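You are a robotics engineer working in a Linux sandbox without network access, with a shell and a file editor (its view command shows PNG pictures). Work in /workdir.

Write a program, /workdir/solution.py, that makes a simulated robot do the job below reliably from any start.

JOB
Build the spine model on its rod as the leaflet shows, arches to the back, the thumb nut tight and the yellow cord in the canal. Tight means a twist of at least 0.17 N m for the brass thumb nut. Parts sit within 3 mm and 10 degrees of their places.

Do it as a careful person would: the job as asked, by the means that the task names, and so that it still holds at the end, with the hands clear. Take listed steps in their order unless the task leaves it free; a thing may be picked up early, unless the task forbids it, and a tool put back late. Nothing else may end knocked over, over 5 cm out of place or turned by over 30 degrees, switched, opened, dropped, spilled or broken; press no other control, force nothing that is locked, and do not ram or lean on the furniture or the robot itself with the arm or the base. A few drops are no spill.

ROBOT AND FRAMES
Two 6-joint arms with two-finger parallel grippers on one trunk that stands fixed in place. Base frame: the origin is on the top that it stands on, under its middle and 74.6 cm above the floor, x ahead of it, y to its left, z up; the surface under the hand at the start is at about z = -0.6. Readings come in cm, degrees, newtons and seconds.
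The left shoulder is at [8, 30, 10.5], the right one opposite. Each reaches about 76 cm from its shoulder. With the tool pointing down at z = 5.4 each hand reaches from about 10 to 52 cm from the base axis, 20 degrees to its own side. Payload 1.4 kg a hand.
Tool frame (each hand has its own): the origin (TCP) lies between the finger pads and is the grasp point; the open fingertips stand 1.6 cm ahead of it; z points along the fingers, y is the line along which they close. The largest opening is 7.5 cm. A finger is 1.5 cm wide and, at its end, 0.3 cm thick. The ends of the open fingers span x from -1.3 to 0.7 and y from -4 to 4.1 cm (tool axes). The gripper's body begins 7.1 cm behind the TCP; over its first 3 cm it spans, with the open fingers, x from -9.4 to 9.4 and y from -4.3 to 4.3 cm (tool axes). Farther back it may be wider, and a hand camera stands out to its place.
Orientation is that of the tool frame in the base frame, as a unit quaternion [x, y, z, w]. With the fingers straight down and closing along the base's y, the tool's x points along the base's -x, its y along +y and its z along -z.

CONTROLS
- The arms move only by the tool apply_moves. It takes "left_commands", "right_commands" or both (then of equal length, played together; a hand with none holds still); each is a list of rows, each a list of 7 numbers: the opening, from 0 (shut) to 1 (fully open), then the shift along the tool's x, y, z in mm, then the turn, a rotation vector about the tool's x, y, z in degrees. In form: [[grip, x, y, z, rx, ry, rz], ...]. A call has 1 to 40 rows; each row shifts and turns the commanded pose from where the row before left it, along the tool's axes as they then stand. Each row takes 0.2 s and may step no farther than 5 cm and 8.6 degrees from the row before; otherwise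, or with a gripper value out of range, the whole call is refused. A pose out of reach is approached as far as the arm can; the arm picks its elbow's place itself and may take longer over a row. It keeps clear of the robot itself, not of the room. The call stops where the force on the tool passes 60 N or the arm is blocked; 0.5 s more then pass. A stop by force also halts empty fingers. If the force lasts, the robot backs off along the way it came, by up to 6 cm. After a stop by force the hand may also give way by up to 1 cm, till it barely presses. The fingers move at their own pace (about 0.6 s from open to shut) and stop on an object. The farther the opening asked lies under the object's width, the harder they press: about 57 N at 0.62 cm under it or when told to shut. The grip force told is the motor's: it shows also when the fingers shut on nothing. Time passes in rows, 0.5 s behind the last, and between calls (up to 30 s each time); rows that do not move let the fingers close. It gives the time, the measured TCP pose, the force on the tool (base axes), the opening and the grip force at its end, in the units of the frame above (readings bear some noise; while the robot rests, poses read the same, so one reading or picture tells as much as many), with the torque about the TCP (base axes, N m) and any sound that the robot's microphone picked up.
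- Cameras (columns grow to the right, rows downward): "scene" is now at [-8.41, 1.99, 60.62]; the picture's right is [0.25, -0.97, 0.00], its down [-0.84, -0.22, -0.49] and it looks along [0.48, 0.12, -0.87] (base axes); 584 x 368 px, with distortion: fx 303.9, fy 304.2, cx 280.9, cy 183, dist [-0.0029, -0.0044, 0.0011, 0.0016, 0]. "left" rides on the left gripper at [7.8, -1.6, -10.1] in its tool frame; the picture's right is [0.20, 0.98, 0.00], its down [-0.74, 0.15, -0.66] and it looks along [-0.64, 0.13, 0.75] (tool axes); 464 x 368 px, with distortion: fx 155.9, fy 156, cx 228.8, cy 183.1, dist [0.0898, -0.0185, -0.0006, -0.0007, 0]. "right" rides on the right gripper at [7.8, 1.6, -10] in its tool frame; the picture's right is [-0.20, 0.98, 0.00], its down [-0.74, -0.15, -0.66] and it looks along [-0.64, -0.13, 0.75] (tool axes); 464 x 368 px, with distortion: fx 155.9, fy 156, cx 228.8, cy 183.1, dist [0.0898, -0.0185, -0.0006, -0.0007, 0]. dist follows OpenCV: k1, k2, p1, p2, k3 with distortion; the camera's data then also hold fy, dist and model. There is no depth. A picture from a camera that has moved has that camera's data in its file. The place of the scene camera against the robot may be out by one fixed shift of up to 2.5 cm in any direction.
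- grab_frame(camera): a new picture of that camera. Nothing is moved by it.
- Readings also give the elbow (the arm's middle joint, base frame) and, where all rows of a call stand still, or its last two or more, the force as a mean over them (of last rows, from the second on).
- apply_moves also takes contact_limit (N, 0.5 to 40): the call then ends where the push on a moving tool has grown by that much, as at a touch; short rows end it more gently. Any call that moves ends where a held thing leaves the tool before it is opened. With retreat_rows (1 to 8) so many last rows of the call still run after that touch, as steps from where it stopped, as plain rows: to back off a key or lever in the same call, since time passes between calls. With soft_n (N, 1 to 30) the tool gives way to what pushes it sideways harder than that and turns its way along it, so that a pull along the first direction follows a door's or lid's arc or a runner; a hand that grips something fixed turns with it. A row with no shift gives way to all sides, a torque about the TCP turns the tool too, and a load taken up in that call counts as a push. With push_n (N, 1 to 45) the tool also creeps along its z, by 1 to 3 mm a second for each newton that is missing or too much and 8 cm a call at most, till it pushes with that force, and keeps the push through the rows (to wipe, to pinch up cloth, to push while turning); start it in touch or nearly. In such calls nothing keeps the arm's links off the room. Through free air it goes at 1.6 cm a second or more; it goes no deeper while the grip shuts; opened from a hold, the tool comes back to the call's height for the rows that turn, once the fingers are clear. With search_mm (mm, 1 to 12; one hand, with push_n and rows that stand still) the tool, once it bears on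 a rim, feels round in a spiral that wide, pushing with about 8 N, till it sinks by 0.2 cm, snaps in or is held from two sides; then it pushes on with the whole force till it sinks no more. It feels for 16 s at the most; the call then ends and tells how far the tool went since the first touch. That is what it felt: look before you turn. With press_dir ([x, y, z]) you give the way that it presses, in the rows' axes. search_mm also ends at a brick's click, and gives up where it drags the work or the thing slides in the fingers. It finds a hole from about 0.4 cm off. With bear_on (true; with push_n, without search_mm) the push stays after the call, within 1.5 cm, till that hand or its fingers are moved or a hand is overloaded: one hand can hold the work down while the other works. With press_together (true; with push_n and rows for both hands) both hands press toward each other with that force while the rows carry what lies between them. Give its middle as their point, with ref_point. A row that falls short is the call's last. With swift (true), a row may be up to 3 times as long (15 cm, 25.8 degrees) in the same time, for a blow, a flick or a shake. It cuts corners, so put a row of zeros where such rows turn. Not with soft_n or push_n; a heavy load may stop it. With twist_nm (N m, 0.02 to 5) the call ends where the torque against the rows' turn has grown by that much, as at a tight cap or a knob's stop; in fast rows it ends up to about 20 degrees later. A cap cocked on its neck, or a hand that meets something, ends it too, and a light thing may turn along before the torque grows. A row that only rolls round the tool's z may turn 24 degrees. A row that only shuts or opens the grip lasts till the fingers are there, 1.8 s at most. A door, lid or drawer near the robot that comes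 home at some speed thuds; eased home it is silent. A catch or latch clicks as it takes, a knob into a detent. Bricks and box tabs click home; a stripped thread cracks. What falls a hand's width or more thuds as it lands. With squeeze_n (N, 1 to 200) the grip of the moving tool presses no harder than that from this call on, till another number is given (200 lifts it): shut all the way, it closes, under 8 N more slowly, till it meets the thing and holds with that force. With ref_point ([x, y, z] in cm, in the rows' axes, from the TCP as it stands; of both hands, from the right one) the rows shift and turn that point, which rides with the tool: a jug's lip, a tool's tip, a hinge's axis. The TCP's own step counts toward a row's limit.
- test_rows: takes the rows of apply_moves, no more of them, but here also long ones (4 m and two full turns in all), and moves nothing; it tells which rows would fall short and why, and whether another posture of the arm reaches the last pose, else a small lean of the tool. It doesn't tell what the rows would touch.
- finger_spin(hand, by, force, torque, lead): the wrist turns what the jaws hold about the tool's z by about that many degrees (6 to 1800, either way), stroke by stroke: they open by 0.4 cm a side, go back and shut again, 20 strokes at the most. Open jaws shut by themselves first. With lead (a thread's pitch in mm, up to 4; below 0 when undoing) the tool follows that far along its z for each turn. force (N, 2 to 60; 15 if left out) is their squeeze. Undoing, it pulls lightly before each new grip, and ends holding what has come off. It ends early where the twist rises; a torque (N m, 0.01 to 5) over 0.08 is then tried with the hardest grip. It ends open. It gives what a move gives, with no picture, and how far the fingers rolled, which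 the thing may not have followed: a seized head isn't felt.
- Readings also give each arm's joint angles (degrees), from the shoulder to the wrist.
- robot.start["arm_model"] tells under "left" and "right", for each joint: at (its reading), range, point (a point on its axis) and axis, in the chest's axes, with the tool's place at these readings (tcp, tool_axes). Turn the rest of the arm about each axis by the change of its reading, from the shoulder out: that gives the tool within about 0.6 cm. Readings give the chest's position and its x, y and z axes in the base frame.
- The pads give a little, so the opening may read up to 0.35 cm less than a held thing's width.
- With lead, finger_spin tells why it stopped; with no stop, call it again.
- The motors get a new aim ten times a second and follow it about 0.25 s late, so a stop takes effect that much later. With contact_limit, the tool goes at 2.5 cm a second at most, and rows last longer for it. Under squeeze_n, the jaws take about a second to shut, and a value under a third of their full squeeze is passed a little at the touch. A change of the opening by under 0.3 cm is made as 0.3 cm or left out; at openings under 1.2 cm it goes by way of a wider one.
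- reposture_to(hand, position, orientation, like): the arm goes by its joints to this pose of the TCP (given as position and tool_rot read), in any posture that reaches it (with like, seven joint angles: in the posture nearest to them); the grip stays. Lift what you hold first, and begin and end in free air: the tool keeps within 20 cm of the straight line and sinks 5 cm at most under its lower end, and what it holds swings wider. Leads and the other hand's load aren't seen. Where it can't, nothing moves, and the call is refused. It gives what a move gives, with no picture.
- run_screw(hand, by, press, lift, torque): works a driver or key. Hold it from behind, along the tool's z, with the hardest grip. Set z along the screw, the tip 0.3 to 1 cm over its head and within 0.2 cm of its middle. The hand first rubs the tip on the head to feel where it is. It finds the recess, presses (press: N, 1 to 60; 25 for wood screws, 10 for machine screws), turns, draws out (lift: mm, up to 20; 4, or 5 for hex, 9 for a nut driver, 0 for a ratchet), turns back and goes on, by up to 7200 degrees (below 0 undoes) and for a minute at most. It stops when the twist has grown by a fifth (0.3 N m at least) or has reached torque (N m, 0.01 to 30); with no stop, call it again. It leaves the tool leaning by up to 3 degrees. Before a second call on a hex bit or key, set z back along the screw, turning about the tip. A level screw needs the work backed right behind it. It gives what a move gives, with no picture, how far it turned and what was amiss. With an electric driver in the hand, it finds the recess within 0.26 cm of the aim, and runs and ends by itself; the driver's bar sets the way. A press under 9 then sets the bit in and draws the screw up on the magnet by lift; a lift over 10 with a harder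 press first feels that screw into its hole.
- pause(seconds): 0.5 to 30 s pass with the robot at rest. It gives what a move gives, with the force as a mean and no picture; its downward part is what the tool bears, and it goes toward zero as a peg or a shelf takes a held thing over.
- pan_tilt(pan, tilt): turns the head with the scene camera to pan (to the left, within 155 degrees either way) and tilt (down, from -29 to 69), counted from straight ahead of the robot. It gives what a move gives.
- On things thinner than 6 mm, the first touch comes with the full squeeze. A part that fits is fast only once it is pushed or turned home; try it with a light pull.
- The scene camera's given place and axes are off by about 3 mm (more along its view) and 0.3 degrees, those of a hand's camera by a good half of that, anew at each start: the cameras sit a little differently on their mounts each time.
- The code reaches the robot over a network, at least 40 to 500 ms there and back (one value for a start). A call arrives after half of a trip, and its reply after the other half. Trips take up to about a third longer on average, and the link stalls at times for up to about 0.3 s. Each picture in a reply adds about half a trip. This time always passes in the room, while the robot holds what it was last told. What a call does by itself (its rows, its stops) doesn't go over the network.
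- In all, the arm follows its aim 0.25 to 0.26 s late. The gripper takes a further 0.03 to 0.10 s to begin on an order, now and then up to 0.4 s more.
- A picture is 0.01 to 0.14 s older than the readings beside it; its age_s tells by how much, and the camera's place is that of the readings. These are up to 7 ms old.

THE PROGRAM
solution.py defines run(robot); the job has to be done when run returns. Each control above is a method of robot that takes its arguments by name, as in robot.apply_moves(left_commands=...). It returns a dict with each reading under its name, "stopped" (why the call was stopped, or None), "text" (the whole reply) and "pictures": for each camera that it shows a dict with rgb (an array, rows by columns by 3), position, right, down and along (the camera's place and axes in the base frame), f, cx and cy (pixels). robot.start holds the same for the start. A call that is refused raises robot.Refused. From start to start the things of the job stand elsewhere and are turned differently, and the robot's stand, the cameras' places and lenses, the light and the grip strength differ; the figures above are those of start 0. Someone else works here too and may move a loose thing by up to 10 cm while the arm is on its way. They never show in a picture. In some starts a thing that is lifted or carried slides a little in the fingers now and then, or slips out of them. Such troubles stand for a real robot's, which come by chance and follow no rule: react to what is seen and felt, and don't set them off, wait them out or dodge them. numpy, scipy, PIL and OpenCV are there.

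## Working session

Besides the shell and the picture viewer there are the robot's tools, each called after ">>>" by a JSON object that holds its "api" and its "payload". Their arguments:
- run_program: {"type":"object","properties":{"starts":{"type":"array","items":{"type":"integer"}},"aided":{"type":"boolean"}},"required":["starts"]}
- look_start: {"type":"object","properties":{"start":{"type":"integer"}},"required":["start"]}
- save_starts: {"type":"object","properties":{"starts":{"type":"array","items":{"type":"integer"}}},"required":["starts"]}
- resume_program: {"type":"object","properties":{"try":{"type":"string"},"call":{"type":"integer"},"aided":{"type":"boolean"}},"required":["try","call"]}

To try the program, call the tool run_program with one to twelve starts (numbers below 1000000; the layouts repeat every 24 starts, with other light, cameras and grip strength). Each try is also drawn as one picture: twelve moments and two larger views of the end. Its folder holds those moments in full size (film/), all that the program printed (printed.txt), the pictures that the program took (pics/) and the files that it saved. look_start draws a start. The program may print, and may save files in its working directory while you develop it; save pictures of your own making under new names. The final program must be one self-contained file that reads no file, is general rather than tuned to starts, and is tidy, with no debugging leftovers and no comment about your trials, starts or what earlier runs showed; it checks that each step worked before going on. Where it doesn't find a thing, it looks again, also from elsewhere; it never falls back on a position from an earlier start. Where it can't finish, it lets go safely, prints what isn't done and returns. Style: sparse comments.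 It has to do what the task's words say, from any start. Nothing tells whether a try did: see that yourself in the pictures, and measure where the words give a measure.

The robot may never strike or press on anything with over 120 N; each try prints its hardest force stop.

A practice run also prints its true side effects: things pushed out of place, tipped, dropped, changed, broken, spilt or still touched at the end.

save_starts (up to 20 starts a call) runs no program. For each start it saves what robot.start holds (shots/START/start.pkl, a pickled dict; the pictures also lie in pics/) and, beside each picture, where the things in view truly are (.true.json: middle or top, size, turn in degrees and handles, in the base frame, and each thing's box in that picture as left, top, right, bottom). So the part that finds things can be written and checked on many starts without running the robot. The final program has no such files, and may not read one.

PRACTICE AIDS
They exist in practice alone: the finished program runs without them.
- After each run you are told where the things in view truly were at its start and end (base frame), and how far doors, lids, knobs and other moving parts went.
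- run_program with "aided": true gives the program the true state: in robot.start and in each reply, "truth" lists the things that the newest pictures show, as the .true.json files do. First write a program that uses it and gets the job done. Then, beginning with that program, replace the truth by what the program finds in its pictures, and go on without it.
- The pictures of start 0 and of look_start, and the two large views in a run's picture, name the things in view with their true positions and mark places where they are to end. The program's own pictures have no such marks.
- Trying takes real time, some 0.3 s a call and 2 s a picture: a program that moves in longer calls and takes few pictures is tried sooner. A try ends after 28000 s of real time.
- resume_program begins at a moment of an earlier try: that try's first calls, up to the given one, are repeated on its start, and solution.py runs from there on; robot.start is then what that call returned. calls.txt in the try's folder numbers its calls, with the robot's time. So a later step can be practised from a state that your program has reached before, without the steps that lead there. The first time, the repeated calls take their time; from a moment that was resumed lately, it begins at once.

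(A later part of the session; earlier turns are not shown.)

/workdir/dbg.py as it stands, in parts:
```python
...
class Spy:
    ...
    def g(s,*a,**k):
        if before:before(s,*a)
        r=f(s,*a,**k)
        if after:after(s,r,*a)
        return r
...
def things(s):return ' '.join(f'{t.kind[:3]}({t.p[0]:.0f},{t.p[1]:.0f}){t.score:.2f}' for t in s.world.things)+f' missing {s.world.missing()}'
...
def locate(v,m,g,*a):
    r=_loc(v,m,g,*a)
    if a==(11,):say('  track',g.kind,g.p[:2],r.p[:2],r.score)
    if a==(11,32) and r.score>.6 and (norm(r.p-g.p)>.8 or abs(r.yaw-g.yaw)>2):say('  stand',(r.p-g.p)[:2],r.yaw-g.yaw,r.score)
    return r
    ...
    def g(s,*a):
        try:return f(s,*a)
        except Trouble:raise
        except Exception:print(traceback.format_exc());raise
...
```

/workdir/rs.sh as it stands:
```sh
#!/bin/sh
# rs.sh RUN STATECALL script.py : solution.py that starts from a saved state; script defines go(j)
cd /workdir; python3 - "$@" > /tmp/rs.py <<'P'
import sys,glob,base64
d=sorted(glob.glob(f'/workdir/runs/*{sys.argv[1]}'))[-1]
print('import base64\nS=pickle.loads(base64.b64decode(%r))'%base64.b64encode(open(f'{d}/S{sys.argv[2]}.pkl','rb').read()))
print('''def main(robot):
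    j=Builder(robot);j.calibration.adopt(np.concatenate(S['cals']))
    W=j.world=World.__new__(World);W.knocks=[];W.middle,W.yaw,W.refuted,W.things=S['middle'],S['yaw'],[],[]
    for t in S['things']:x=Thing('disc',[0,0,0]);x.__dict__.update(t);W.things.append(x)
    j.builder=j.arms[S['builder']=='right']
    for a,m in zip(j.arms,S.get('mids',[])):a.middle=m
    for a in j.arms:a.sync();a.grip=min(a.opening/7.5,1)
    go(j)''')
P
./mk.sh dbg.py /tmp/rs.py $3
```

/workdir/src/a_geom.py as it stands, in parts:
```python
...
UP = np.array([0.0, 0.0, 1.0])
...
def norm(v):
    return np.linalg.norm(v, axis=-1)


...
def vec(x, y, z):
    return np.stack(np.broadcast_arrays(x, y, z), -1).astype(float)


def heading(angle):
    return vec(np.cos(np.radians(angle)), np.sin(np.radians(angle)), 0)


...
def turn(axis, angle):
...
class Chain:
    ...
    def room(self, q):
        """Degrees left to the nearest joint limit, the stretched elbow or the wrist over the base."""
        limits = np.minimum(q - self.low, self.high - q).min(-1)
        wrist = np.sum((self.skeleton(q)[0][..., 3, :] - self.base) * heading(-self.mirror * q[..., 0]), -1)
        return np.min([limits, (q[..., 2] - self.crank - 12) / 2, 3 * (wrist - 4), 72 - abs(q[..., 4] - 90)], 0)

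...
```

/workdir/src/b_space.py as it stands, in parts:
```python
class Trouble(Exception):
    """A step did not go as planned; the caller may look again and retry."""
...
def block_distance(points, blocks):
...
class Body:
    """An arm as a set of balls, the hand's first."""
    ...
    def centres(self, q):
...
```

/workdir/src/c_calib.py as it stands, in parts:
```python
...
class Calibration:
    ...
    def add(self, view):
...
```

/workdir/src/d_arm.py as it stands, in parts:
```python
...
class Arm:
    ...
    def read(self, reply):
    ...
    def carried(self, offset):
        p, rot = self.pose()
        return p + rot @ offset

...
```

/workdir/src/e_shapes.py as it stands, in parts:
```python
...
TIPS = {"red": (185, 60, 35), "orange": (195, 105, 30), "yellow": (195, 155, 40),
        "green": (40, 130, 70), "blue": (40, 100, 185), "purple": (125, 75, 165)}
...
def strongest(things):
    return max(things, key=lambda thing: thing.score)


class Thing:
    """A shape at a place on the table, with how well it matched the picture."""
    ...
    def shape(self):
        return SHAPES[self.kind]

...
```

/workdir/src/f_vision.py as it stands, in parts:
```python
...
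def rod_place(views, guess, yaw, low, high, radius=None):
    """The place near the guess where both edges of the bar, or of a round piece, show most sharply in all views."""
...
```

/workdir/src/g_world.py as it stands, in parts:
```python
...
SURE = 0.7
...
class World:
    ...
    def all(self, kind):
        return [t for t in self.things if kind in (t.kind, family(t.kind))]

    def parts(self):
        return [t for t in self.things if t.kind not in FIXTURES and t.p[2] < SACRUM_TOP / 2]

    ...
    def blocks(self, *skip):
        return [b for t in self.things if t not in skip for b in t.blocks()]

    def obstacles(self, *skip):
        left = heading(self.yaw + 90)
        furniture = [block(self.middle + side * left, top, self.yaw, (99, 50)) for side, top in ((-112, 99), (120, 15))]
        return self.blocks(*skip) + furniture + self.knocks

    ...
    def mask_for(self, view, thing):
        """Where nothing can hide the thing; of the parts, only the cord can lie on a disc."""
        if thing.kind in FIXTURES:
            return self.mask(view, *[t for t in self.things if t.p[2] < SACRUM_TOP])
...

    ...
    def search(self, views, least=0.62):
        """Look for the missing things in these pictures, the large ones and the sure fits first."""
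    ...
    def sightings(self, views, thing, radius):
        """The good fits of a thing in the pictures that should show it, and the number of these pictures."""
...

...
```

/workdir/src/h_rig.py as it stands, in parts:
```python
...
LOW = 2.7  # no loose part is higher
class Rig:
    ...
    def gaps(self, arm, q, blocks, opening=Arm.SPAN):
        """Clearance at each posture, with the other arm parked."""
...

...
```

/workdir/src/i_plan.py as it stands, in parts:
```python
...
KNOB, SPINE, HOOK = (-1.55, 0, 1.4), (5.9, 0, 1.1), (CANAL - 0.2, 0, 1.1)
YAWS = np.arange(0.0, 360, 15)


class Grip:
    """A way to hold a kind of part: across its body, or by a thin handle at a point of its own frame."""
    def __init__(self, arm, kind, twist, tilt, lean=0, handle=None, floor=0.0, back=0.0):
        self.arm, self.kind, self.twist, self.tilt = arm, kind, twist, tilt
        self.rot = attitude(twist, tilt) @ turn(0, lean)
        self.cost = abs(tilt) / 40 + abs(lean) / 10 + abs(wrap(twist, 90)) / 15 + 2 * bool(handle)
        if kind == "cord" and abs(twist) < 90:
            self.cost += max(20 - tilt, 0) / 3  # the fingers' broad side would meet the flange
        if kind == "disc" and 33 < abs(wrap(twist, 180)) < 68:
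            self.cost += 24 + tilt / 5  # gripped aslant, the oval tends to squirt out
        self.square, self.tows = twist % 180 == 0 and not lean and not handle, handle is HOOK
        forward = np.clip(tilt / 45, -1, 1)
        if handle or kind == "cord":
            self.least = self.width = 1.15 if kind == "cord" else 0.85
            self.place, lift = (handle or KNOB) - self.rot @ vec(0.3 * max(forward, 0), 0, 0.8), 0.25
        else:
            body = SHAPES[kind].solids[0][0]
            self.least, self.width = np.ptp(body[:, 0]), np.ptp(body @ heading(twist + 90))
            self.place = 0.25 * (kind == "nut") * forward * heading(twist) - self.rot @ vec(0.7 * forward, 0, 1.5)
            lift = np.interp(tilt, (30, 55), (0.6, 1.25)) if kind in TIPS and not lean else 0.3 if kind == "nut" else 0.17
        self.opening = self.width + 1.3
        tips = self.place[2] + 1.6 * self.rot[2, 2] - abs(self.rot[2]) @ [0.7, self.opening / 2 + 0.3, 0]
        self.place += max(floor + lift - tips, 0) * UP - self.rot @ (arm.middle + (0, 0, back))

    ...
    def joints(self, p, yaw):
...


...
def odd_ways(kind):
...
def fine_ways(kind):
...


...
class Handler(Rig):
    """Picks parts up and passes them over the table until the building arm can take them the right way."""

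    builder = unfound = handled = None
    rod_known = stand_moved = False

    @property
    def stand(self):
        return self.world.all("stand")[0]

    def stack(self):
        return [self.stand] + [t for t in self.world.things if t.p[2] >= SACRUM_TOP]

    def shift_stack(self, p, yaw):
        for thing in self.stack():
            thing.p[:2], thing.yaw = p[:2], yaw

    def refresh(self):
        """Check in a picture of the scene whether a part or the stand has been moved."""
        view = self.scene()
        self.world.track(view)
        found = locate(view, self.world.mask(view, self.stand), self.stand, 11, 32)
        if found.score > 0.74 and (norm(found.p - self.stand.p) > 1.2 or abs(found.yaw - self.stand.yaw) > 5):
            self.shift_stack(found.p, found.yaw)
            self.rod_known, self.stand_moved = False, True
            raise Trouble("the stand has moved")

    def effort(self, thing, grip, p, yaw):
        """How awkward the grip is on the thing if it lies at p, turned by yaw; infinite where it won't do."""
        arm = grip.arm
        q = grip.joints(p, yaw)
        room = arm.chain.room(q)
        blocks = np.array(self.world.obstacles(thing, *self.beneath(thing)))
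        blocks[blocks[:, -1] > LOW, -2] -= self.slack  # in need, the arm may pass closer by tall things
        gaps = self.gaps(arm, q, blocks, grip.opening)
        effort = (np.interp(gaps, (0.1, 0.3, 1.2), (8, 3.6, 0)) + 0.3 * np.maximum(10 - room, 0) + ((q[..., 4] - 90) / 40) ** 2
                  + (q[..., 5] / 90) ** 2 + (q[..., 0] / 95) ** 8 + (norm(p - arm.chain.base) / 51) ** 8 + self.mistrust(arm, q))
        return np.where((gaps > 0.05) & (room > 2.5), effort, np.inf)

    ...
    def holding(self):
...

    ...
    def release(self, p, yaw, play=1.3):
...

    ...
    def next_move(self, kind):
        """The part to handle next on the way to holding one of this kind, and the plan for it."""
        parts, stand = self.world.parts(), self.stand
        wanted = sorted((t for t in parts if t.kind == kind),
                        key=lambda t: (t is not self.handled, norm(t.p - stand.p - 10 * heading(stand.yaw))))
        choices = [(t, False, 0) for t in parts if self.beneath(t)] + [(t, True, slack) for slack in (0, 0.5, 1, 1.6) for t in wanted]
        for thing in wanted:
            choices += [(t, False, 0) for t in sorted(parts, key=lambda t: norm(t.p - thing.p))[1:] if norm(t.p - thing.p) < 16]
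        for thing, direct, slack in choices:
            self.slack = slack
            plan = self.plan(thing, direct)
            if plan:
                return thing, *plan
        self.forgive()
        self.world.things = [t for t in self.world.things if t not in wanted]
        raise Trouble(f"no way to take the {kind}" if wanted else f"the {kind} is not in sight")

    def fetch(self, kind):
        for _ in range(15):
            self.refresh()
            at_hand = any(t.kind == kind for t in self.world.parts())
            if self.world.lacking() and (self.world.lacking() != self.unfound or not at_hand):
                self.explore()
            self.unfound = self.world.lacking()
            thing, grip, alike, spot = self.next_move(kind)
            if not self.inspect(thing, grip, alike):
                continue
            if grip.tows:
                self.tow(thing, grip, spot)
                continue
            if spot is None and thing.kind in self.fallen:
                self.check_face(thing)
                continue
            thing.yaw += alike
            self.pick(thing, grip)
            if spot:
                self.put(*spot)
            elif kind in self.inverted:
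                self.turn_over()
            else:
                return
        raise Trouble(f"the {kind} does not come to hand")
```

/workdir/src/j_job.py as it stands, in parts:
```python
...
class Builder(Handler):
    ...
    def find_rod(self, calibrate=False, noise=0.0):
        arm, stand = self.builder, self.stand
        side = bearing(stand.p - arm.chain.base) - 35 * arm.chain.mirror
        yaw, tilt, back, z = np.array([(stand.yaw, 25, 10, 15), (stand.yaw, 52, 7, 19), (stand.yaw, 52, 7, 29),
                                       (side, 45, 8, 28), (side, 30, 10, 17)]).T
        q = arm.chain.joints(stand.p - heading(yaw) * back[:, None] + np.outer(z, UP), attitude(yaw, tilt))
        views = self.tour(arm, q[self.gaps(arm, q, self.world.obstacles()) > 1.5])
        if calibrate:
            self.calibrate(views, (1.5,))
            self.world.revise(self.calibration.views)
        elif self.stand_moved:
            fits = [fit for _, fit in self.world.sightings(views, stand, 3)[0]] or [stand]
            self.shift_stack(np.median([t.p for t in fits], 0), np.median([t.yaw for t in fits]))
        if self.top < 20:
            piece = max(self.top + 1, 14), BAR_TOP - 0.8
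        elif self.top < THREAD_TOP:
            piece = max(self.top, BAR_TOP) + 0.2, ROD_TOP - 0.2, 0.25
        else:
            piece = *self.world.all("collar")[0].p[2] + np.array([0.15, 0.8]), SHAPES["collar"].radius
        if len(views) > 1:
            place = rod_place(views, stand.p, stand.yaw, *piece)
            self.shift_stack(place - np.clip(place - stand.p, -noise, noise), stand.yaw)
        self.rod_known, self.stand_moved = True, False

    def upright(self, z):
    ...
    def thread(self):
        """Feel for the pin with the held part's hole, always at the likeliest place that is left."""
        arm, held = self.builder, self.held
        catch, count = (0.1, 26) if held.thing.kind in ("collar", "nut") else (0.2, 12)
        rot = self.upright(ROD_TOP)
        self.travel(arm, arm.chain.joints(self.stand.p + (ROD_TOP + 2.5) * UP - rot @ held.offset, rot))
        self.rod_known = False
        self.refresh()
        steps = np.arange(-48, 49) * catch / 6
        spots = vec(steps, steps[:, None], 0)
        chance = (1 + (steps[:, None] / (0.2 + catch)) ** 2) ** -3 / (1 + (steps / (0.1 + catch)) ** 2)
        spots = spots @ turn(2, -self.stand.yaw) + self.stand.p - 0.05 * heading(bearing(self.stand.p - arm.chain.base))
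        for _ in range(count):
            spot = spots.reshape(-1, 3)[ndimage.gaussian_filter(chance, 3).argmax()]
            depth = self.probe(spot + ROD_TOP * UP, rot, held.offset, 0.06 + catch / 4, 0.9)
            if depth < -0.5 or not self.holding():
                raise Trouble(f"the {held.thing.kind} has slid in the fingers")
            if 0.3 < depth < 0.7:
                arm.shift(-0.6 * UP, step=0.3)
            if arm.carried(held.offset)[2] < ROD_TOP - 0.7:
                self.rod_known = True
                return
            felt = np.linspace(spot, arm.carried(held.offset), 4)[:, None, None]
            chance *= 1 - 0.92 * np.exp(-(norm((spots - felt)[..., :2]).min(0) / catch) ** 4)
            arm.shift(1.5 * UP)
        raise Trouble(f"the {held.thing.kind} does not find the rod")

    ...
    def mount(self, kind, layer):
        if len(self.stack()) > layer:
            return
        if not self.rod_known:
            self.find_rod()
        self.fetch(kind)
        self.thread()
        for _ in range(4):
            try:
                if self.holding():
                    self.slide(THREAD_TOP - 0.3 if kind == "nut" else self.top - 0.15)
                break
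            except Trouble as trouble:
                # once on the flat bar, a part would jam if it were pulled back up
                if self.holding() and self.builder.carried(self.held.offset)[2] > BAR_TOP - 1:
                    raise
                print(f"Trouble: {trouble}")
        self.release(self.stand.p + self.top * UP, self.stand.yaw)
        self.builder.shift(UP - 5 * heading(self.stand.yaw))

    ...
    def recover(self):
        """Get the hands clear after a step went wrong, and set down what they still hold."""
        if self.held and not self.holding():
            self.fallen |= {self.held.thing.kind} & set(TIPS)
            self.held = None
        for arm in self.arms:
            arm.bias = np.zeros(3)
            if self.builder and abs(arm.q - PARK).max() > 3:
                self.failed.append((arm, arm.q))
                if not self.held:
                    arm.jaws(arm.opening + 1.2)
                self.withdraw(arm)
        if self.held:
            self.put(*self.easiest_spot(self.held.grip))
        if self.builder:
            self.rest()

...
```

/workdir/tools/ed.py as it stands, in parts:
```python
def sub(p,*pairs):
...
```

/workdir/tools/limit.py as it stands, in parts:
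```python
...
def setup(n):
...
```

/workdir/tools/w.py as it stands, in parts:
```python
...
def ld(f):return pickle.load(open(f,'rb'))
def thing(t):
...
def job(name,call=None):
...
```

```bash
cd /workdir && grep -B1 -A1 -h "heard" runs/0[56]*/printed.txt | cut -c1-110 | grep -v "^--" | paste - - - | cut -c1-260 | head -40; cat tools/limit.py | head -30; python3 tools/why.py 3 59 13; python3 tools/why.py 6 57 16
```

```text
605 == mount green call 322	610   !! 323 None ['heard: thud']	617 rod [35.9  15.42  0.  ] [ 0.06 -0.02  0.  ]
1312   seat [-1.18 -0.07 21.86] 21.78 [1.4, -0.5, 3.1]	1313   !! 621 None ['heard: thud']	1314 == mount purple call 623
1700 == tighten call 854	1706   !! 857 None ['heard: thud, thud']	Trouble: the fingers missed the nut
import sys;sys.path.insert(0,'tools')
from mock import *
def setup(n):
    m=Mock(ld(f'shots/{n%24}/start.pkl'));j=B(m);j.layout=ld('v/layouts.pkl')[n];j.survey()
    j.builder=min(j.arms,key=lambda arm:norm(arm.chain.base-j.stand.p+12*heading(j.stand.yaw)));return j
def terms(j,arm,q,blocks,opening):
    b=Body(arm.chain,opening);c,r,n=b.centres(q),b.radii,len(b.tool);F=frame_blocks(arm.chain);o=j.balls(j.other(arm),PARK)
    T={'things':(block_distance(c,blocks)-r).min(),'table':(c[:,2]-r)[6:].min()}
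    for name,f in zip(('foot','pole','own','ownplate','oth','othplate'),F):T[name]=(block_distance(c[:-3],[f])-r[:-3]).min()
    T['self']=(norm(c[:n,None]-c[None,-6:])-r[:n,None]-r[-6:]).min()-.5
    T['arm']=(norm(c[::2,None]-o[:,:3])-r[::2,None]-o[:,3]).min()-4
    return T
if __name__=='__main__':
  for n in range(24):
    j=setup(n)
    for t in j.world.parts():
        if t.kind!='disc':continue
        res={}
        for arm in j.arms:
            for tw in range(0,360,15):
                for tilt in(-35,-20,0,12,25,36,44,51):
                    g=Grip(arm,'disc',tw,tilt);q=g.joints(t.p,t.yaw)
                    if arm.chain.room(q)>2.5:
                        T=terms(j,arm,q,j.world.obstacles(*j.world.parts()),g.opening);k=abs(wrap(tw,90));m=min(T.values())
                        if k not in res or m>res[k][0]:res[k]=(m,arm.side[0],tw,tilt,{a:round(float(b),1) for a,b in T.items() if b<.5})
        if res.get(0,[-9])[0]<.6:
            print(n,t.p[:2],round(t.yaw))
            for k in sorted(res):print('    ',k,'%.2f'%res[k][0],*res[k][1:])
[('leaflet', array([59.9, 43.6]), 2.0), ('holder', array([ 44.3, -20. ]), 2.0), ('stand', array([33.4, 18.6]), 2.0)] [59.7 13.   0. ] 134.0 [np.float64(56.339188847550865), np.float64(68.7961059944529)]
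-0.1 left (0, 54) 33 [-0.1, 4, 0.1, 0] [ -5.2 -22.8  18.9] 3.8 -0.5 1
-0.3 left (3, 54) 34 [-0.3, 4, 0.8, 0] [ -5.7 -23.2  19. ] 3.8 -0.5 2
-0.4 left (0, 52) 32 [-0.4, 4, 0.1, 0] [ -4.7 -23.2  19.1] 3.8 -0.4 1
-0.4 left (174, 48) 28 [-0.4, 4, -0.3, 0] [ -2.7 -23.5  19.4] 3.8 -0.4 2
7.5 right (105, 54) 3 [10.5, -1, 7.5, -16] [ -5.2 -30.1  11.6] 1.7 -0.5 2
7.3 right (102, 54) 5 [9.7, -1, 7.3, -16] [ -5.1 -29.9  11.6] 1.7 -0.5 2
7.1 right (99, 54) 7 [9.0, -1, 7.1, -16] [ -5.  -29.8  11.6] 1.7 -0.5 2
6.9 right (96, 54) 8 [8.2, -1, 6.9, -16] [ -5.  -29.6  11.6] 1.7 -0.5 2
plain 7.5 right (105, 54) 3 [10.5, -1, 7.5, -16] [ -5.2 -30.1  11.6] 1.7 -0.5 2
plain 7.3 right (102, 54) 5 [9.7, -1, 7.3, -16] [ -5.1 -29.9  11.6] 1.7 -0.5 2
plain 7.1 right (99, 54) 7 [9.0, -1, 7.1, -16] [ -5.  -29.8  11.6] 1.7 -0.5 2
plain 6.9 right (96, 54) 8 [8.2, -1, 6.9, -16] [ -5.  -29.6  11.6] 1.7 -0.5 2
[('holder', array([ 41.9, -22.6]), -6.0), ('stand', array([36.6, 17.6]), -7.0), ('leaflet', array([66.8, 43. ]), -7.0)] [57.6 16.2  0. ] -52.0 [np.float64(53.42314198921662), np.float64(69.26782875188164)]
0.2 left (3, 34) 23 [0.2, 4, 0.2, -13] [ -6.9 -22.7   9.5] 1.8 0.2 1
0.2 left (6, 34) 24 [0.2, 4, 0.2, -20] [ -5.4 -22.9   7. ] 1.7 0.2 1
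0.1 left (3, 36) 25 [0.5, 3, 0.1, -20] [ -5.3 -22.8   6.9] 1.7 0.1 1
0.1 left (6, 36) 25 [0.2, 3, 0.1, -20] [ -5.5 -22.8   6.9] 1.7 0.1 1
3.1 right (108, 54) 4 [3.1, -1, 5.0, -30] [ -7.9 -26.7   1.1] 0.7 -0.5 3
2.3 right (105, 54) 5 [2.3, -1, 4.9, -30] [ -7.9 -26.6   1.1] 0.7 -0.5 2
1.5 right (102, 54) 6 [1.5, -1, 4.8, -30] [ -7.8 -26.5   1.1] 0.7 -0.5 2
0.8 right (99, 54) 7 [0.8, -1, 4.7, -30] [ -7.7 -26.4   1.1] 0.7 -0.5 2
plain 3.1 right (108, 54) 4 [3.1, -1, 5.0, -30] [ -7.9 -26.7   1.1] 0.7 -0.5 3
plain 2.3 right (105, 54) 5 [2.3, -1, 4.9, -30] [ -7.9 -26.6   1.1] 0.7 -0.5 2
plain 1.5 right (102, 54) 6 [1.5, -1, 4.8, -30] [ -7.8 -26.5   1.1] 0.7 -0.5 2
plain 0.8 right (99, 54) 7 [0.8, -1, 4.7, -30] [ -7.7 -26.4   1.1] 0.7 -0.5 2
```

```bash
cd /workdir; python3 - <<'E'
import sys;sys.path.insert(0,'tools')
from limit import *
for n in range(24):
    j=setup(n);o=[]
    for t in j.world.parts():
        x,y,_=(t.p-j.stand.p)@turn(2,j.stand.yaw)
        if x>abs(y)*.9:
            r=[]
            for full in(0,1):
                ph=Thing('yellow',j.stand.p+21*UP,j.stand.yaw)
                if full:j.world.things.append(ph)
                c=360//(t.shape.period or 15);al=np.arange(c)*360/c
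                r.append(min((2*j.effort(t,g,t.p,t.yaw+al)+g.cost).min() for a in j.arms for w in odd_ways(t.kind) for g in[Grip(a,t.kind,*w)]))
                if full:j.world.things.remove(ph)
            o.append(f'{t.kind}({x:.0f},{y:.0f}) {r[0]:.0f}/{r[1]:.0f}')
    print(n,*o,sep='  ')
E
```

```text
0  disc(15,-14) 3/3  disc(27,-23) 6/6
1  disc(14,-5) 4/5
2  disc(13,-1) 4/5  disc(23,-11) 2/2
3  disc(26,-6) inf/inf
4  disc(15,-12) 5/5
5  green(14,14) 1/1  disc(19,-11) 5/5  cord(25,-26) 4/4
6  disc(18,-17) 6/6  disc(21,1) inf/inf
7  disc(22,-14) 5/5  nut(21,-7) 5/6
8  disc(23,-19) 6/6  cord(25,-14) 5/5
9  green(15,-4) 6/6
10  disc(18,-5) 9/9  cord(14,-13) 4/4
11  disc(14,-4) 2/4
12  cord(20,-8) 20/20  nut(14,-13) 3/4
13  disc(26,-8) 13/13
14  disc(19,-11) 4/6  disc(16,1) 6/inf  collar(14,-14) 2/2
15  disc(18,-5) 4/6
16  disc(17,-14) 4/4  disc(17,0) 11/15
17  disc(16,-12) 5/5  disc(22,-18) 7/7
18  disc(14,-12) 1/1
19  disc(18,-5) 9/9  disc(20,-18) 4/4
20  disc(20,-16) 3/3
21
22  nut(18,-15) 2/2
23  disc(21,-20) 4/4  disc(18,-0) 13/13
```

```bash
cd /workdir && cat > tools/slack.py <<'E'
import sys;sys.path.insert(0,'tools')
from w import *
import re
for run in ('066_start339','066_start291','066_start315','066_start342','066_start318'):
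    d='runs/'+run;calls=sorted(int(os.path.basename(f)[1:-4]) for f in glob.glob(d+'/S*.pkl'))
    L=[l for l in open(d+'/printed.txt') if re.search(r'look \d+ disc \w+ \[5[6-9]\.\d* +1[2-7]',l)]
    m=re.search(r'\[(\S+) +(\S+) *\] \[.*?\] (\S+)',L[-1]);x,y,yaw=map(float,m.groups())
    print(run,len(L),x,y,yaw)
    for c in(calls[0],calls[10]):
        j=job(run,c);S=ld(d+f'/S{c}.pkl')
        for a,mm in zip(j.arms,S['mids']):a.middle=mm
        t=min(j.world.parts(),key=lambda t:norm(t.p-vec(x,y,0)));t.p=vec(x,y,0);t.yaw=yaw
        R=[];Lf=j.world.all('leaflet')[0];a=j.arms[0]
        for w in odd_ways('disc')+fine_ways('disc'):
            g=Grip(a,'disc',*w)
            for k in(0,180):
                q=g.joints(t.p,t.yaw+k)
                if a.chain.room(q)>2.5:
                    B=Body(a.chain,g.opening);cc=B.centres(q);o=[]
                    for T in([j.stand],j.stack(),[Lf]):
                        f=block_distance(cc,[b for u in T for b in u.blocks()])-B.radii;f[len(B.tool):]-=B.ARM_MARGINS;i=f.argmin();o+=[round(float(f[i]),1),int(i)-len(B.tool)]
                    rest=float(j.gaps(a,q[None],[b for b in j.world.obstacles(t) if b[-1]<=LOW],g.opening)[0])
                    R.append((-min(o[::2]),w,o,round(rest,2)))
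        for r in sorted(R)[:2]:print('  ',c,r)
        for r in [r for r in sorted(R) if r[-1]>.05][:2]:print('   ok',c,r)
E
python3 tools/slack.py
```

```text
066_start339 9 59.25 13.45 -46.21
   51 (0.1, (-4, 51), [-0.1, 4, -0.1, 4, 0.5, 0], 0.29)
   51 (0.2, (170, 48), [-0.0, 5, -0.0, 5, -0.2, 0], -0.14)
   ok 51 (0.1, (-4, 51), [-0.1, 4, -0.1, 4, 0.5, 0], 0.29)
   ok 51 (0.4, (-4, 48), [-0.4, 4, -0.4, 4, 0.8, 0], 0.93)
   493 (0.7, (170, 44), [-0.7, 5, -0.7, 5, 0.2, 0], 0.47)
   493 (0.8, (166, 44), [-0.8, 5, -0.8, 5, -0.4, 0], 0.12)
   ok 493 (0.7, (170, 44), [-0.7, 5, -0.7, 5, 0.2, 0], 0.47)
   ok 493 (0.8, (166, 44), [-0.8, 5, -0.8, 5, -0.4, 0], 0.12)
066_start291 1 59.19 13.18 -47.21
   51 (0.0, (-4, 51), [-0.0, 4, -0.0, 4, 0.5, 0], 0.29)
   51 (0.3, (0, 51), [-0.3, 4, -0.3, 4, 1.0, -13], 0.29)
   ok 51 (0.0, (-4, 51), [-0.0, 4, -0.0, 4, 0.5, 0], 0.29)
   ok 51 (0.3, (0, 51), [-0.3, 4, -0.3, 4, 1.0, -13], 0.29)
   342 (0.7, (170, 44), [-0.7, 5, -0.7, 5, 0.2, 0], 0.45)
   342 (0.8, (166, 44), [-0.8, 5, -0.8, 5, -0.5, 0], 0.11)
   ok 342 (0.7, (170, 44), [-0.7, 5, -0.7, 5, 0.2, 0], 0.45)
   ok 342 (0.8, (166, 44), [-0.8, 5, -0.8, 5, -0.5, 0], 0.11)
066_start315 1 59.55 13.22 -46.33
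   51 (0.1, (-4, 51), [-0.1, 4, -0.1, 4, 0.7, -13], 0.29)
   51 (0.1, (170, 48), [0.0, 4, 0.0, 4, -0.1, -1], -0.14)
   ok 51 (0.1, (-4, 51), [-0.1, 4, -0.1, 4, 0.7, -13], 0.29)
   ok 51 (0.4, (0, 51), [-0.4, 4, -0.4, 4, 0.8, -13], 0.29)
   341 (0.8, (166, 44), [-0.7, 5, -0.8, 4, -0.3, 0], 0.13)
   341 (0.8, (170, 44), [-0.7, 5, -0.8, 3, 0.3, 0], 0.48)
   ok 341 (0.8, (166, 44), [-0.7, 5, -0.8, 4, -0.3, 0], 0.13)
   ok 341 (0.8, (170, 44), [-0.7, 5, -0.8, 3, 0.3, 0], 0.48)
066_start342 1 57.09 15.88 -52.13
   51 (-0.3, (-4, 33), [0.6, 4, 0.6, 4, 0.3, -13], 3.02)
   51 (-0.3, (4, 33), [0.4, 4, 0.4, 4, 0.3, -20], 2.85)
   ok 51 (-0.3, (-4, 33), [0.6, 4, 0.6, 4, 0.3, -13], 3.02)
   ok 51 (-0.3, (4, 33), [0.4, 4, 0.4, 4, 0.3, -20], 2.85)
   337 (0.1, (-4, 36), [1.2, 4, -0.1, 3, 0.2, -13], 2.86)
   337 (0.1, (0, 36), [1.0, 3, -0.1, 3, 0.1, -20], 2.74)
   ok 337 (0.1, (-4, 36), [1.2, 4, -0.1, 3, 0.2, -13], 2.86)
   ok 337 (0.1, (0, 36), [1.0, 3, -0.1, 3, 0.1, -20], 2.74)
066_start318 1 57.36 16.1 -52.18
   51 (-0.1, (24, 44), [0.2, 2, 0.2, 2, 0.1, -20], 0.47)
   51 (0.0, (-4, 33), [1.0, 4, 1.0, 4, -0.0, -13], 2.74)
   ok 51 (-0.1, (24, 44), [0.2, 2, 0.2, 2, 0.1, -20], 0.47)
   ok 51 (0.0, (-4, 33), [1.0, 4, 1.0, 4, -0.0, -13], 2.74)
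   321 (0.1, (-4, 33), [1.0, 4, -0.1, 3, -0.0, -13], 2.74)
   321 (0.2, (-4, 36), [1.5, 4, 0.1, 3, -0.2, -20], 2.59)
   ok 321 (0.1, (-4, 33), [1.0, 4, -0.1, 3, -0.0, -13], 2.74)
   ok 321 (0.2, (-4, 36), [1.5, 4, 0.1, 3, -0.2, -20], 2.59)
```

```bash
cd /workdir && sed -n '/def sightings/,/def revise/p' src/g_world.py; cat > tools/sight.py <<'E'
import sys;sys.path.insert(0,'tools')
from w import *
import re
for d in sorted(glob.glob('runs/06[016]_*')):
    txt=open(d+'/printed.txt').read();m=re.search(r'(\d+) == lay_cord call (\d+)\n(?:.*\n)*?(\d+) rod \[.*?\] (\[.*?\])',txt)
    if not m or not os.path.exists(d+'/D.pkl'):continue
    j=job(d[5:],int(m.group(2)));V=[v for v in j.V if int(m.group(1))-.5<=v.t<=int(m.group(3))+.5 and v.side!='scene']
    F=[f for _,f in j.world.sightings(V,j.stand,3)[0]]
    print(d[5:],len(V),len(F),(np.median([t.p for t in F],0)-j.stand.p)[:2] if F else '',F and round(np.median([t.yaw for t in F])-j.stand.yaw,1),m.group(4),[round(float(t.score),2) for t in F])
E
python3 tools/sight.py
```

```text
    def sightings(self, views, thing, radius):
        """The good fits of a thing in the pictures that should show it, and the number of these pictures."""
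        masks = [self.mask_for(view, thing) for view in views]
        fits = [(v, locate(v, mask, thing, radius, 16)) for v, mask in zip(views, masks) if shows(v, mask, thing)]
        return [(view, fit) for view, fit in fits if fit.score > 0.55], len(fits)

    def review(self, views, radius):
        """Place each thing by all the pictures that should show it; drop a part where most of them don't."""
        sightings = []
        for thing in list(self.things):
            good, shown = self.sightings(views, thing, radius * (4 if thing.kind == "leaflet" else 1))
            if len(good) <= 0.39 * shown and thing.kind not in FIXTURES:
                self.things.remove(thing)
            elif good:
                weights = [(t.score - 0.5) * (v.matrix[0, 0] * v.p[2] / norm(v.p - t.p) ** 2) ** 2 for v, t in good]
                for name in ("p", "yaw", "score", "colours"):
                    setattr(thing, name, np.average([getattr(t, name) for _, t in good], 0, weights))
                sightings.append(good)
                if self.taken(thing, thing):
                    self.things.remove(thing)
        self.name_vertebrae()
        return sightings

    def revise(self, views):
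060_start230 5 0  [] [0. 0. 0.] []
060_start234 5 0  [] [0.   0.02 0.  ] []
060_start244 4 0  [] [0. 0. 0.] []
060_start247 5 0  [] [-0.02  0.    0.  ] []
060_start250 5 0  [] [0.   0.04 0.  ] []
060_start252 4 0  [] [0.   0.04 0.  ] []
060_start253 5 0  [] [0. 0. 0.] []
060_start263 5 0  [] [0.   0.02 0.  ] []
060_start274 5 0  [] [0. 0. 0.] []
060_start278 5 0  [] [0. 0. 0.] []
061_start268 4 0  [] [0. 0. 0.] []
061_start282 5 0  [] [0.   0.02 0.  ] []
061_start286 5 0  [] [-0.02  0.04  0.  ] []
061_start287 5 0  [] [0. 0. 0.] []
061_start291 5 0  [] [0. 0. 0.] []
061_start295 5 0  [] [0. 0. 0.] []
061_start298 5 0  [] [-0.14  0.08  0.  ] []
061_start300 4 0  [] [0.  0.1 0. ] []
061_start302 5 0  [] [0. 0. 0.] []
061_start310 5 0  [] [0. 0. 0.] []
061_start326 5 0  [] [-0.28  0.    0.  ] []
066_start291 5 0  [] [0. 0. 0.] []
066_start315 5 0  [] [0. 0. 0.] []
066_start318 5 0  [] [0. 0. 0.] []
066_start341 5 0  [] [0.04 0.5  0.  ] []
066_start342 5 0  [] [0. 0. 0.] []
```

```bash
cd /workdir && sed -n '1,/def sightings/p' src/g_world.py; sed -n '/def revise/,$p' src/g_world.py
```

```text
STOCK = {"stand": 1, "leaflet": 1, "holder": 1, "vertebra": 6, "nut": 1, "cord": 1, "disc": 6, "collar": 1}
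FIXTURES, SMALL = ("stand", "leaflet", "holder"), ("nut", "cord", "disc", "collar")
TABLE_SIZE = np.array([80, 120])
SURE = 0.7


def table_pose(views):
    """The middle and the yaw of the rectangle along whose edges the top's green falls off most."""
    centre, half, falls, fits = vec(35, 0, 0), 120, 0, []
    for view in views:
        image, valid, _ = overhead(view, open_pixels(view, []), centre, half, 1.0)
        slopes = np.clip(np.gradient(np.log(image + 10) @ [-0.6, 1, -0.4]), -0.06, 0.06) * cv2.erode(valid, None)
        falls = falls - np.gradient(slopes[0], axis=0) - np.gradient(slopes[1], axis=1)
    for yaw in range(-45, 45):
        inside = cv2.blur(ndimage.rotate(cv2.GaussianBlur(falls, (0, 0), 2), yaw, reshape=False, order=1), (TABLE_SIZE + 1).tolist())
        fits.append((inside.max(), yaw, np.unravel_index(inside.argmax(), inside.shape)))
    _, yaw, (y, x) = max(fits)
    return centre + turn(2, yaw) @ vec(x - half, y - half, 0), yaw


def shows(view, mask, thing):
    eye = view.p - thing.p
    if unit(eye)[2] < 0.45 or norm(eye) / view.matrix[0, 0] > 0.3 + 0.01 * thing.shape.radius:
        return False
    pixels = view.project(thing.placed(thing.shape.points))[None].astype(np.float32)
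    return cv2.remap(mask, pixels, None, cv2.INTER_NEAREST).mean() > (0.7 if thing.kind in FIXTURES else 0.92)


def hue(colour):
    return bearing(colour @ np.array([[1, 0], [-0.5, 0.866], [-0.5, -0.866]]))


class World:
    """What is known to lie on the table."""

    def __init__(self, views):
        self.middle, self.yaw = table_pose(views)
        self.things, self.refuted, self.knocks = [], [], []

    def all(self, kind):
        return [t for t in self.things if kind in (t.kind, family(t.kind))]

    def parts(self):
        return [t for t in self.things if t.kind not in FIXTURES and t.p[2] < SACRUM_TOP / 2]

    def missing(self):
        return [kind for kind, count in STOCK.items() if len(self.all(kind)) < count]

    def lacking(self):
        return [kind for kind in self.missing() if kind not in FIXTURES]

    def inset(self, points):
        """How far inside the table's edge the points lie."""
        return (TABLE_SIZE / 2 - abs((points - self.middle) @ turn(2, self.yaw))[..., :2]).min(-1)

    def blocks(self, *skip):
        return [b for t in self.things if t not in skip for b in t.blocks()]

    def obstacles(self, *skip):
        left = heading(self.yaw + 90)
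        furniture = [block(self.middle + side * left, top, self.yaw, (99, 50)) for side, top in ((-112, 99), (120, 15))]
        return self.blocks(*skip) + furniture + self.knocks

    def mask(self, view, *skip):
        key = np.array(self.blocks(*skip)).tobytes()
        if key not in view.masks:
            view.masks = dict(list(view.masks.items())[-2:])
            view.masks[key] = open_pixels(view, [t for t in self.things if t not in skip])
        return view.masks[key]

    def mask_for(self, view, thing):
        """Where nothing can hide the thing; of the parts, only the cord can lie on a disc."""
        if thing.kind in FIXTURES:
            return self.mask(view, *[t for t in self.things if t.p[2] < SACRUM_TOP])
        return self.mask(view, *[t for t in self.parts() if (t.kind, thing.kind) != ("cord", "disc")])

    def seeds(self, view, mask, kind):
        """The places on the table that stand out most in the thing's own colour."""
        shape, cell = SHAPES[kind], 0.5
        image, valid, points = overhead(view, mask, self.middle + shape.height * UP, 150, cell)
        rays = view.p - points
        valid = (valid > 0) & (self.inset(points) > 1) & (unit(rays)[..., 2] > 0.35) & (norm(rays) < 0.45 * view.matrix[0, 0])
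        if not valid.any():
            return []
        table = np.median(image[valid], 0)
        image[~valid] = table
        ground = table if kind in FIXTURES else cv2.medianBlur(image.astype(np.uint8), 31)
        likeness = ((image - ground) @ OPPONENT) @ unit((shape.colours[TOP] - shape.colours[TABLE]) @ OPPONENT)
        likeness = cv2.GaussianBlur(likeness, (0, 0), min(0.25 * shape.width, 4) / cell + 0.5) * valid
        peaks = (likeness == ndimage.maximum_filter(likeness, int(shape.radius / cell) + 5)) & (likeness > 4)
        return points[peaks][np.argsort(-likeness[peaks])[:4 if kind in FIXTURES else 2 * STOCK[kind] + 6]] * [1, 1, 0]

    def candidates(self, view, kind):
        mask = self.mask(view, *self.things if kind == "leaflet" else ())
        radius = {"stand": 8, "leaflet": 20, "cord": 4}.get(kind, 0.6 * SHAPES[kind].width)
        for p in self.seeds(view, self.mask(view), kind):
            thing = locate(view, mask, Thing(kind, p, self.yaw), radius, 32 if kind in ("stand", "leaflet") else 180)
            if kind == "leaflet":
                thing = locate(view, mask, thing, 12, 16)  # its outline changes with the place it is seen at
            if thing.score > 0.45:
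                thing = identify(view, mask, thing, 3) if kind == "vertebra" else thing
                thing.score -= max(0.55 - unit(view.p - thing.p)[2], 0)
                yield thing

    def taken(self, found, *skip):
        """Whether another thing of its family is known to lie there."""
        return any(norm(t.p - found.p) < 2.6 for t in self.all(family(found.kind)) if t not in skip)

    def seek(self, views, kind, least):
        found = [list(self.candidates(view, kind)) for view in views]

        def backing(thing):
            return sum(sorted(max([t.score for t in seen if norm(t.p - thing.p) < 3], default=0) for seen in found)[-3:])

        for thing in sorted(itertools.chain(*found), key=lambda t: -t.score - 0.2 * backing(t)):
            doubt = 0.1 * sum(family(t.kind) == kind and norm(t.p - thing.p) < 4 for t in self.refuted)
            blocks = self.blocks(*[t for t in self.things if {t.kind, kind} == {"cord", "disc"}])
            apart = block_distance(thing.p, blocks + views[0].robot[0]) > (3 if kind in FIXTURES else -0.4)
            if kind == "leaflet":
                apart = apart and all(block_distance(t.p, thing.blocks()) > 6 for t in self.all("stand"))
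            if kind in self.missing() and thing.score > least + doubt and apart and not self.taken(thing):
                good, shown = self.sightings(views, thing, 2)
                if len(good) >= 0.4 * shown or kind in FIXTURES:
                    self.things.append(thing)

    def search(self, views, least=0.62):
        """Look for the missing things in these pictures, the large ones and the sure fits first."""
        for kind in self.missing():
            self.seek(views, kind, SURE if kind in SMALL else least)
        for kind in self.missing():
            if kind in SMALL and least < SURE:
                self.seek(views, kind, least)
        self.name_vertebrae()

    def sightings(self, views, thing, radius):
    def revise(self, views):
        """Forget the doubtful parts and look for them anew."""
        self.review(views, 1.0)
        self.things = [t for t in self.things if t.kind in FIXTURES or t.score > SURE]
        self.search(views)

    def track(self, view):
        """Follow the parts that this picture shows to have been moved."""
        for thing in self.parts():
            mask = self.mask_for(view, thing)
            if shows(view, mask, thing) and locate(view, mask, thing, 1.5, 16).score < 0.5:
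                found = locate(view, self.mask(view, thing), thing, 11)
                if found.score > SURE and not self.taken(found, thing):
                    thing.p, thing.yaw = found.p, found.yaw

    def upside_down(self, views, thing):
        """Whether a vertebra's knobs and tip stand at the heights that they have when it is inverted."""
        scores = [[match(view, self.mask_for(view, thing), Thing(kind, fit.p, colours=fit.colours), 0.5, [fit.yaw], 0.08).score
                   for kind in (thing.kind, "inverted " + thing.kind)] for view, fit in self.sightings(views, thing, 1.5)[0]]
        return sum(inverted + 0.008 - upright for upright, inverted in scores) > 0

    def drop(self, thing):
        self.things.remove(thing)
        self.refuted.append(thing)

    def name_vertebrae(self):
        bones = [t for t in self.parts() if family(t.kind) == "vertebra"]
        names = [name for name in TIPS if all(t in bones for t in self.all(name))]
        misfit = np.zeros((len(bones), len(names)))
        for row, bone in zip(misfit, bones):
            tip = bone.colours[TIP] * BONE / np.maximum(bone.colours[EXTRA] + bone.colours[TOP], 20)
            trust = min(np.ptp(tip) / 25, 1) * np.clip(4 * bone.score - 2, 0.2, 1)
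            row += [trust * np.log1p((wrap(hue(tip) - hue(TIPS[name])) / 10) ** 2) for name in names]
            if bone.gauged:
                row += [2 * min(((bone.gauged - VERTEBRAE[name][0]) / 0.13) ** 2, 2) for name in names]
        for i, k in zip(*linear_sum_assignment(misfit)):
            bones[i].kind = names[k]
```

```bash
cd /workdir && cat > tools/sight.py <<'E'
import sys;sys.path.insert(0,'tools')
from w import *
import re
for d in sorted(glob.glob('runs/06[016]_*')):
    txt=open(d+'/printed.txt').read();m=re.search(r'(\d+) == lay_cord call (\d+)\n(?:.*\n)*?(\d+) rod \[.*?\] (\[.*?\])',txt)
    if not m or not os.path.exists(d+'/D.pkl'):continue
    j=job(d[5:],int(m.group(2)));V=[v for v in j.V if int(m.group(1))-.5<=v.t<=int(m.group(3))+.5 and v.side!='scene']
    F=[locate(v,j.world.mask_for(v,j.stand),j.stand,3,16) for v in V];G=[f for f in F if f.score>.62]
    print(d[5:8],d[14:],(np.median([t.p for t in G],0)-j.stand.p)[:2] if G else '',G and round(np.median([t.yaw for t in G])-j.stand.yaw,1),m.group(4)[:12],' '.join('%.2f:%.1f'%(t.score,norm(t.p-j.stand.p)) for t in F))
E
python3 tools/sight.py
```

```text
060 230 [-0.18 -0.07] 0.2 [0. 0. 0.] 0.77:0.2 0.00:3.9 0.34:0.8 0.19:3.0 0.78:0.2
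060 234 [-0.12 -0.14] -0.1 [0.   0.02 0 0.01:3.7 0.81:0.3 0.51:0.7 0.83:0.1 0.21:2.8
060 244 [-0.16  0.22] -0.0 [0. 0. 0.] 0.82:0.2 0.50:0.3 0.02:3.8 0.82:0.4
060 247 [-0.13 -0.03] 0.3 [-0.02  0.   0.80:0.2 0.00:4.2 0.43:0.9 0.19:2.0 0.82:0.1
060 250 [-0.16  0.19] 0.0 [0.   0.04 0 0.82:0.2 0.48:2.3 0.02:4.8 0.80:0.4 0.22:2.2
060 252 [-0.61  0.27] -0.8 [0.   0.04 0 0.82:0.6 0.45:1.5 0.01:4.2 0.79:0.8
060 253 [-0.33  0.24] -0.4 [0. 0. 0.] 0.82:0.4 0.49:1.3 0.03:4.8 0.80:0.4 0.22:2.3
060 263 [-0.18  0.24] -0.2 [0.   0.02 0 0.83:0.2 0.51:1.6 0.02:4.5 0.21:2.5 0.82:0.4
060 274 [-0.09  0.2 ] -0.1 [0. 0. 0.] 0.84:0.2 0.53:2.1 0.02:4.5 0.81:0.4 0.22:2.3
060 278 [-0.27  0.02] -0.1 [0. 0. 0.] 0.81:0.3 0.01:3.9 0.47:0.5 0.22:2.1 0.82:0.2
061 268 [-0.13  0.16] -0.2 [0. 0. 0.] 0.81:0.2 0.45:0.2 0.02:3.8 0.81:0.3
061 282 [-0.15 -0.06] 0.0 [0.   0.02 0 0.01:3.9 0.83:0.2 0.48:1.0 0.83:0.2 0.20:3.1
061 286 [-0.26  0.35] -2.0 [-0.02  0.04 0.83:0.5 0.02:4.8 0.42:3.2 0.20:3.3 0.82:0.5
061 287 [-0.11  0.23] -0.0 [0. 0. 0.] 0.84:0.2 0.54:2.1 0.03:4.5 0.22:2.3 0.82:0.3
061 291 [-0.15  0.24] 0.2 [0. 0. 0.] 0.81:0.3 0.03:4.2 0.52:1.3 0.78:0.4 0.23:2.7
061 295 [-0.19  0.08] -0.1 [0. 0. 0.] 0.78:0.3 0.01:3.9 0.41:0.7 0.19:1.7 0.79:0.1
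061 298 [-0.26  0.2 ] -0.5 [-0.14  0.08 0.83:0.3 0.44:2.9 0.02:4.6 0.81:0.4 0.21:2.2
061 300 [-0.24  0.25] -1.7 [0.  0.1 0.  0.82:0.4 0.48:1.5 0.02:4.2 0.81:0.4
061 302 [-0.19 -0.05] 0.3 [0. 0. 0.] 0.77:0.3 0.00:3.9 0.42:0.7 0.20:2.6 0.78:0.2
061 310 [-0.06  0.18] 0.2 [0. 0. 0.] 0.84:0.2 0.02:4.8 0.48:3.0 0.22:2.6 0.81:0.3
061 326 [-0.54 -0.13] -2.3 [-0.28  0.   0.79:0.6 0.01:3.9 0.44:0.4 0.22:1.9 0.80:0.5
066 291 [-0.05  0.03] -0.1 [0. 0. 0.] 0.81:0.1 0.02:4.3 0.52:1.6 0.58:0.4 0.23:3.1
066 315 [-0.17  0.17] -0.5 [0. 0. 0.] 0.83:0.3 0.02:4.1 0.52:1.7 0.80:0.3 0.23:2.8
066 318 [-0.15  0.21] -0.2 [0. 0. 0.] 0.83:0.2 0.02:4.8 0.46:2.7 0.20:3.0 0.80:0.3
066 341 [-0.38  0.4 ] -3.1 [0.04 0.5  0 0.82:0.6 0.02:4.8 0.51:2.4 0.79:0.6 0.22:3.0
066 342 [-0.19  0.17] 0.1 [0. 0. 0.] 0.82:0.3 0.02:4.5 0.48:2.5 0.21:2.9 0.79:0.3
```

```bash
cd /workdir && python3 - <<'E'
import sys; sys.path.insert(0,'tools')
from ed import sub
sub('src/i_plan.py',
'    rod_known = stand_moved = False\n','    rod_known = False\n',
'''    def shift_stack(self, p, yaw):
''','''    def shift_stack(self, p, yaw, noise=0.0):
        p = p - np.clip(p - self.stand.p, -noise, noise)
''',
'self.rod_known, self.stand_moved = False, True','self.rod_known = False',
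'blocks[blocks[:, -1] > LOW, -2] -= self.slack','blocks[blocks[:, -1] > LOW, -2:] -= self.slack',
'''        parts, stand = self.world.parts(), self.stand
        wanted = sorted((t for t in parts if t.kind == kind),
                        key=lambda t: (t is not self.handled, norm(t.p - stand.p - 10 * heading(stand.yaw))))
''','''        def rank(thing):
            """First those that the growing stack will screen, then those in front of it."""
            x, y, _ = (thing.p - self.stand.p) @ turn(2, self.stand.yaw)
            return thing is not self.handled, x < 2.5 * abs(y), np.hypot(x - 10, y)

        parts = self.world.parts()
        wanted = sorted((t for t in parts if t.kind == kind), key=rank)
''',
'if spot is None and thing.kind in self.fallen:','if spot is None and kind in TIPS and kind in self.fallen:',
'0.25 * (kind == "nut") * forward','DEEPER.get(kind, 0) * forward',
'YAWS = np.arange(0.0, 360, 15)\n','YAWS = np.arange(0.0, 360, 15)\nDEEPER = {"nut": 0.25, "collar": 0.15}  # how far the fingertips reach past the middle\n')
sub('src/j_job.py',
'''        elif self.stand_moved:
            fits = [fit for _, fit in self.world.sightings(views, stand, 3)[0]] or [stand]
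            self.shift_stack(np.median([t.p for t in fits], 0), np.median([t.yaw for t in fits]))
''','''        elif views:
            found = strongest(locate(view, self.world.mask_for(view, stand), stand, 3, 16) for view in views)
            if found.score > SURE:
                self.shift_stack(found.p, found.yaw, 0.3)
''',
'''            place = rod_place(views, stand.p, stand.yaw, *piece)
            self.shift_stack(place - np.clip(place - stand.p, -noise, noise), stand.yaw)
        self.rod_known, self.stand_moved = True, False
''','''            self.shift_stack(rod_place(views, stand.p, stand.yaw, *piece), stand.yaw, noise)
        self.rod_known = True
''',
'catch, count = (0.1, 26) if held.thing.kind in ("collar", "nut") else (0.2, 12)',
'catch, short, count = (0.1, 0.17, 18) if held.thing.kind in ("collar", "nut") else (0.2, 0.05, 7)',
'np.arange(-48, 49) * catch / 6','np.arange(-24, 25) * catch / 6',
'self.stand.p - 0.05 * heading(bearing','self.stand.p - short * heading(bearing',
'ndimage.gaussian_filter(chance, 3).argmax()','ndimage.gaussian_filter(chance, 3, mode="constant").argmax()',
'''                self.rod_known = True
                return
''','''                self.rod_known = norm((arm.carried(held.offset) - self.stand.p)[:2]) < 0.35
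                return
''',
'''                # once on the flat bar''','''                self.rod_known = False
                # once on the flat bar''',
'''        self.release(self.stand.p + self.top * UP, self.stand.yaw)
''','''        thing, seated = self.held.thing, self.holding()
        self.release(self.stand.p + self.top * UP, self.stand.yaw)
        if seated and "thud" in self.builder.reply["text"]:
            self.world.things.remove(thing)
            self.fallen.add(kind)
            self.rod_known = False
            raise Trouble(f"the {kind} fell beside the rod")
''',
'self.fallen |= {self.held.thing.kind} & set(TIPS)','self.fallen.add(self.held.thing.kind)')
E
grep -n "stand_moved" src/*.py tools/*.py *.py rs.sh | grep -v "^sol" ; grep -n "rank" -A8 src/i_plan.py | head -12; cat x12.py
```

```text
302:        def rank(thing):
303-            """First those that the growing stack will screen, then those in front of it."""
304-            x, y, _ = (thing.p - self.stand.p) @ turn(2, self.stand.yaw)
305-            return thing is not self.handled, x < 2.5 * abs(y), np.hypot(x - 10, y)
306-
307-        parts = self.world.parts()
308:        wanted = sorted((t for t in parts if t.kind == kind), key=rank)
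309-        choices = [(t, False, 0) for t in parts if self.beneath(t)] + [(t, True, slack) for slack in (0, 0.5, 1, 1.6) for t in wanted]
310-        for thing in wanted:
311-            choices += [(t, False, 0) for t in sorted(parts, key=lambda t: norm(t.p - thing.p))[1:] if norm(t.p - thing.p) < 16]
312-        for thing, direct, slack in choices:
313-            self.slack = slack

def trial(j,t,g,alike,touch):
    arm=g.arm
    if not j.inspect(t,g,alike) and (t not in j.world.things or not j.inspect(t,g,alike)):say('X nolook',t.kind);return
    t.yaw+=alike;before=true(t.kind,t.p);low=np.nan
    if touch:
        arm.grip=min(g.opening/7.5,1);j.descend(arm,g.joints(t.p,t.yaw))
        def tip():
            p,r=arm.pose();return p[2]+1.6*r[2,2]-abs(r[2])@[.7,g.opening/2+.3,0]
        arm.shift(-(tip()+1.0)*UP,step=.3);low=tip();arm.rise(5)
    p,yaw=t.p.copy(),t.yaw;ok=True;n=len(MOV)
    try:j.pick(t,g)
    except Trouble as e:ok=False
    op=arm.opening
    d=[m[3] for m in MOV[n:] if 'squeeze_n' in m[2]]
    err=(arm.chain.pose(np.array(MOV[[m[3] is d[0] for m in MOV].index(True)-1][3][arm.side+'_joint angles'])[JOINTS])[0]-g.pose(p,yaw)[0])@turn(2,yaw+g.twist) if d else None
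    try:
        if ok:j.put(p,yaw)
        else:j.recover()
    except Trouble as e:say('X',e);j.recover()
    j.failed.clear();arm.view();aft=true(t.kind,p)
    say('X',t.kind,arm.side[0],'r%.0f'%norm((p-arm.chain.base)[:2]),'tw',g.twist,'tilt',g.tilt,'OK' if ok else 'MISS','op %.2f/%.2f'%(op,g.width),'touch %.2f'%low,'err',err,'moved',*(((aft[0]-before[0])@turn(2,yaw+g.twist),wrap(aft[1]-before[1])) if aft and before else ()))
def main(robot):
    j=Builder(robot);j.prepare();todo=[]
    for t in j.world.parts():
        pl=j.plan(t,False) if family(t.kind) in('disc','vertebra') else None
        if pl:todo.append((10*abs(wrap(pl[0].twist,90))+norm((t.p-pl[0].arm.chain.base)[:2]),t,pl))
    for _,t,(g,a,s) in sorted(todo,key=lambda x:-x[0])[:6]:
        try:trial(j,t,g,a,True)
        except Trouble as e:say('X',e);j.recover()
    for kind,twists in(('disc',(15,30,45,60,75)),('vertebra',(12,25))):
        for tw in twists:
            for tilt in(0,44,-20):
                j.rest();j.refresh();C=[]
                for t in j.world.parts():
                    if family(t.kind)==kind:
                        for arm in j.arms:
                            for s in(tw,-tw,180+tw,180-tw):
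                                g=Grip(arm,t.kind,s,tilt);C.append((j.effort(t,g,t.p,np.array([t.yaw]))[0],t,g))
                e,t,g=min(C,key=lambda c:c[0])
                try:trial(j,t,g,0,False)
                except Trouble as e:say('X',e);j.recover()
    j.rest()
```

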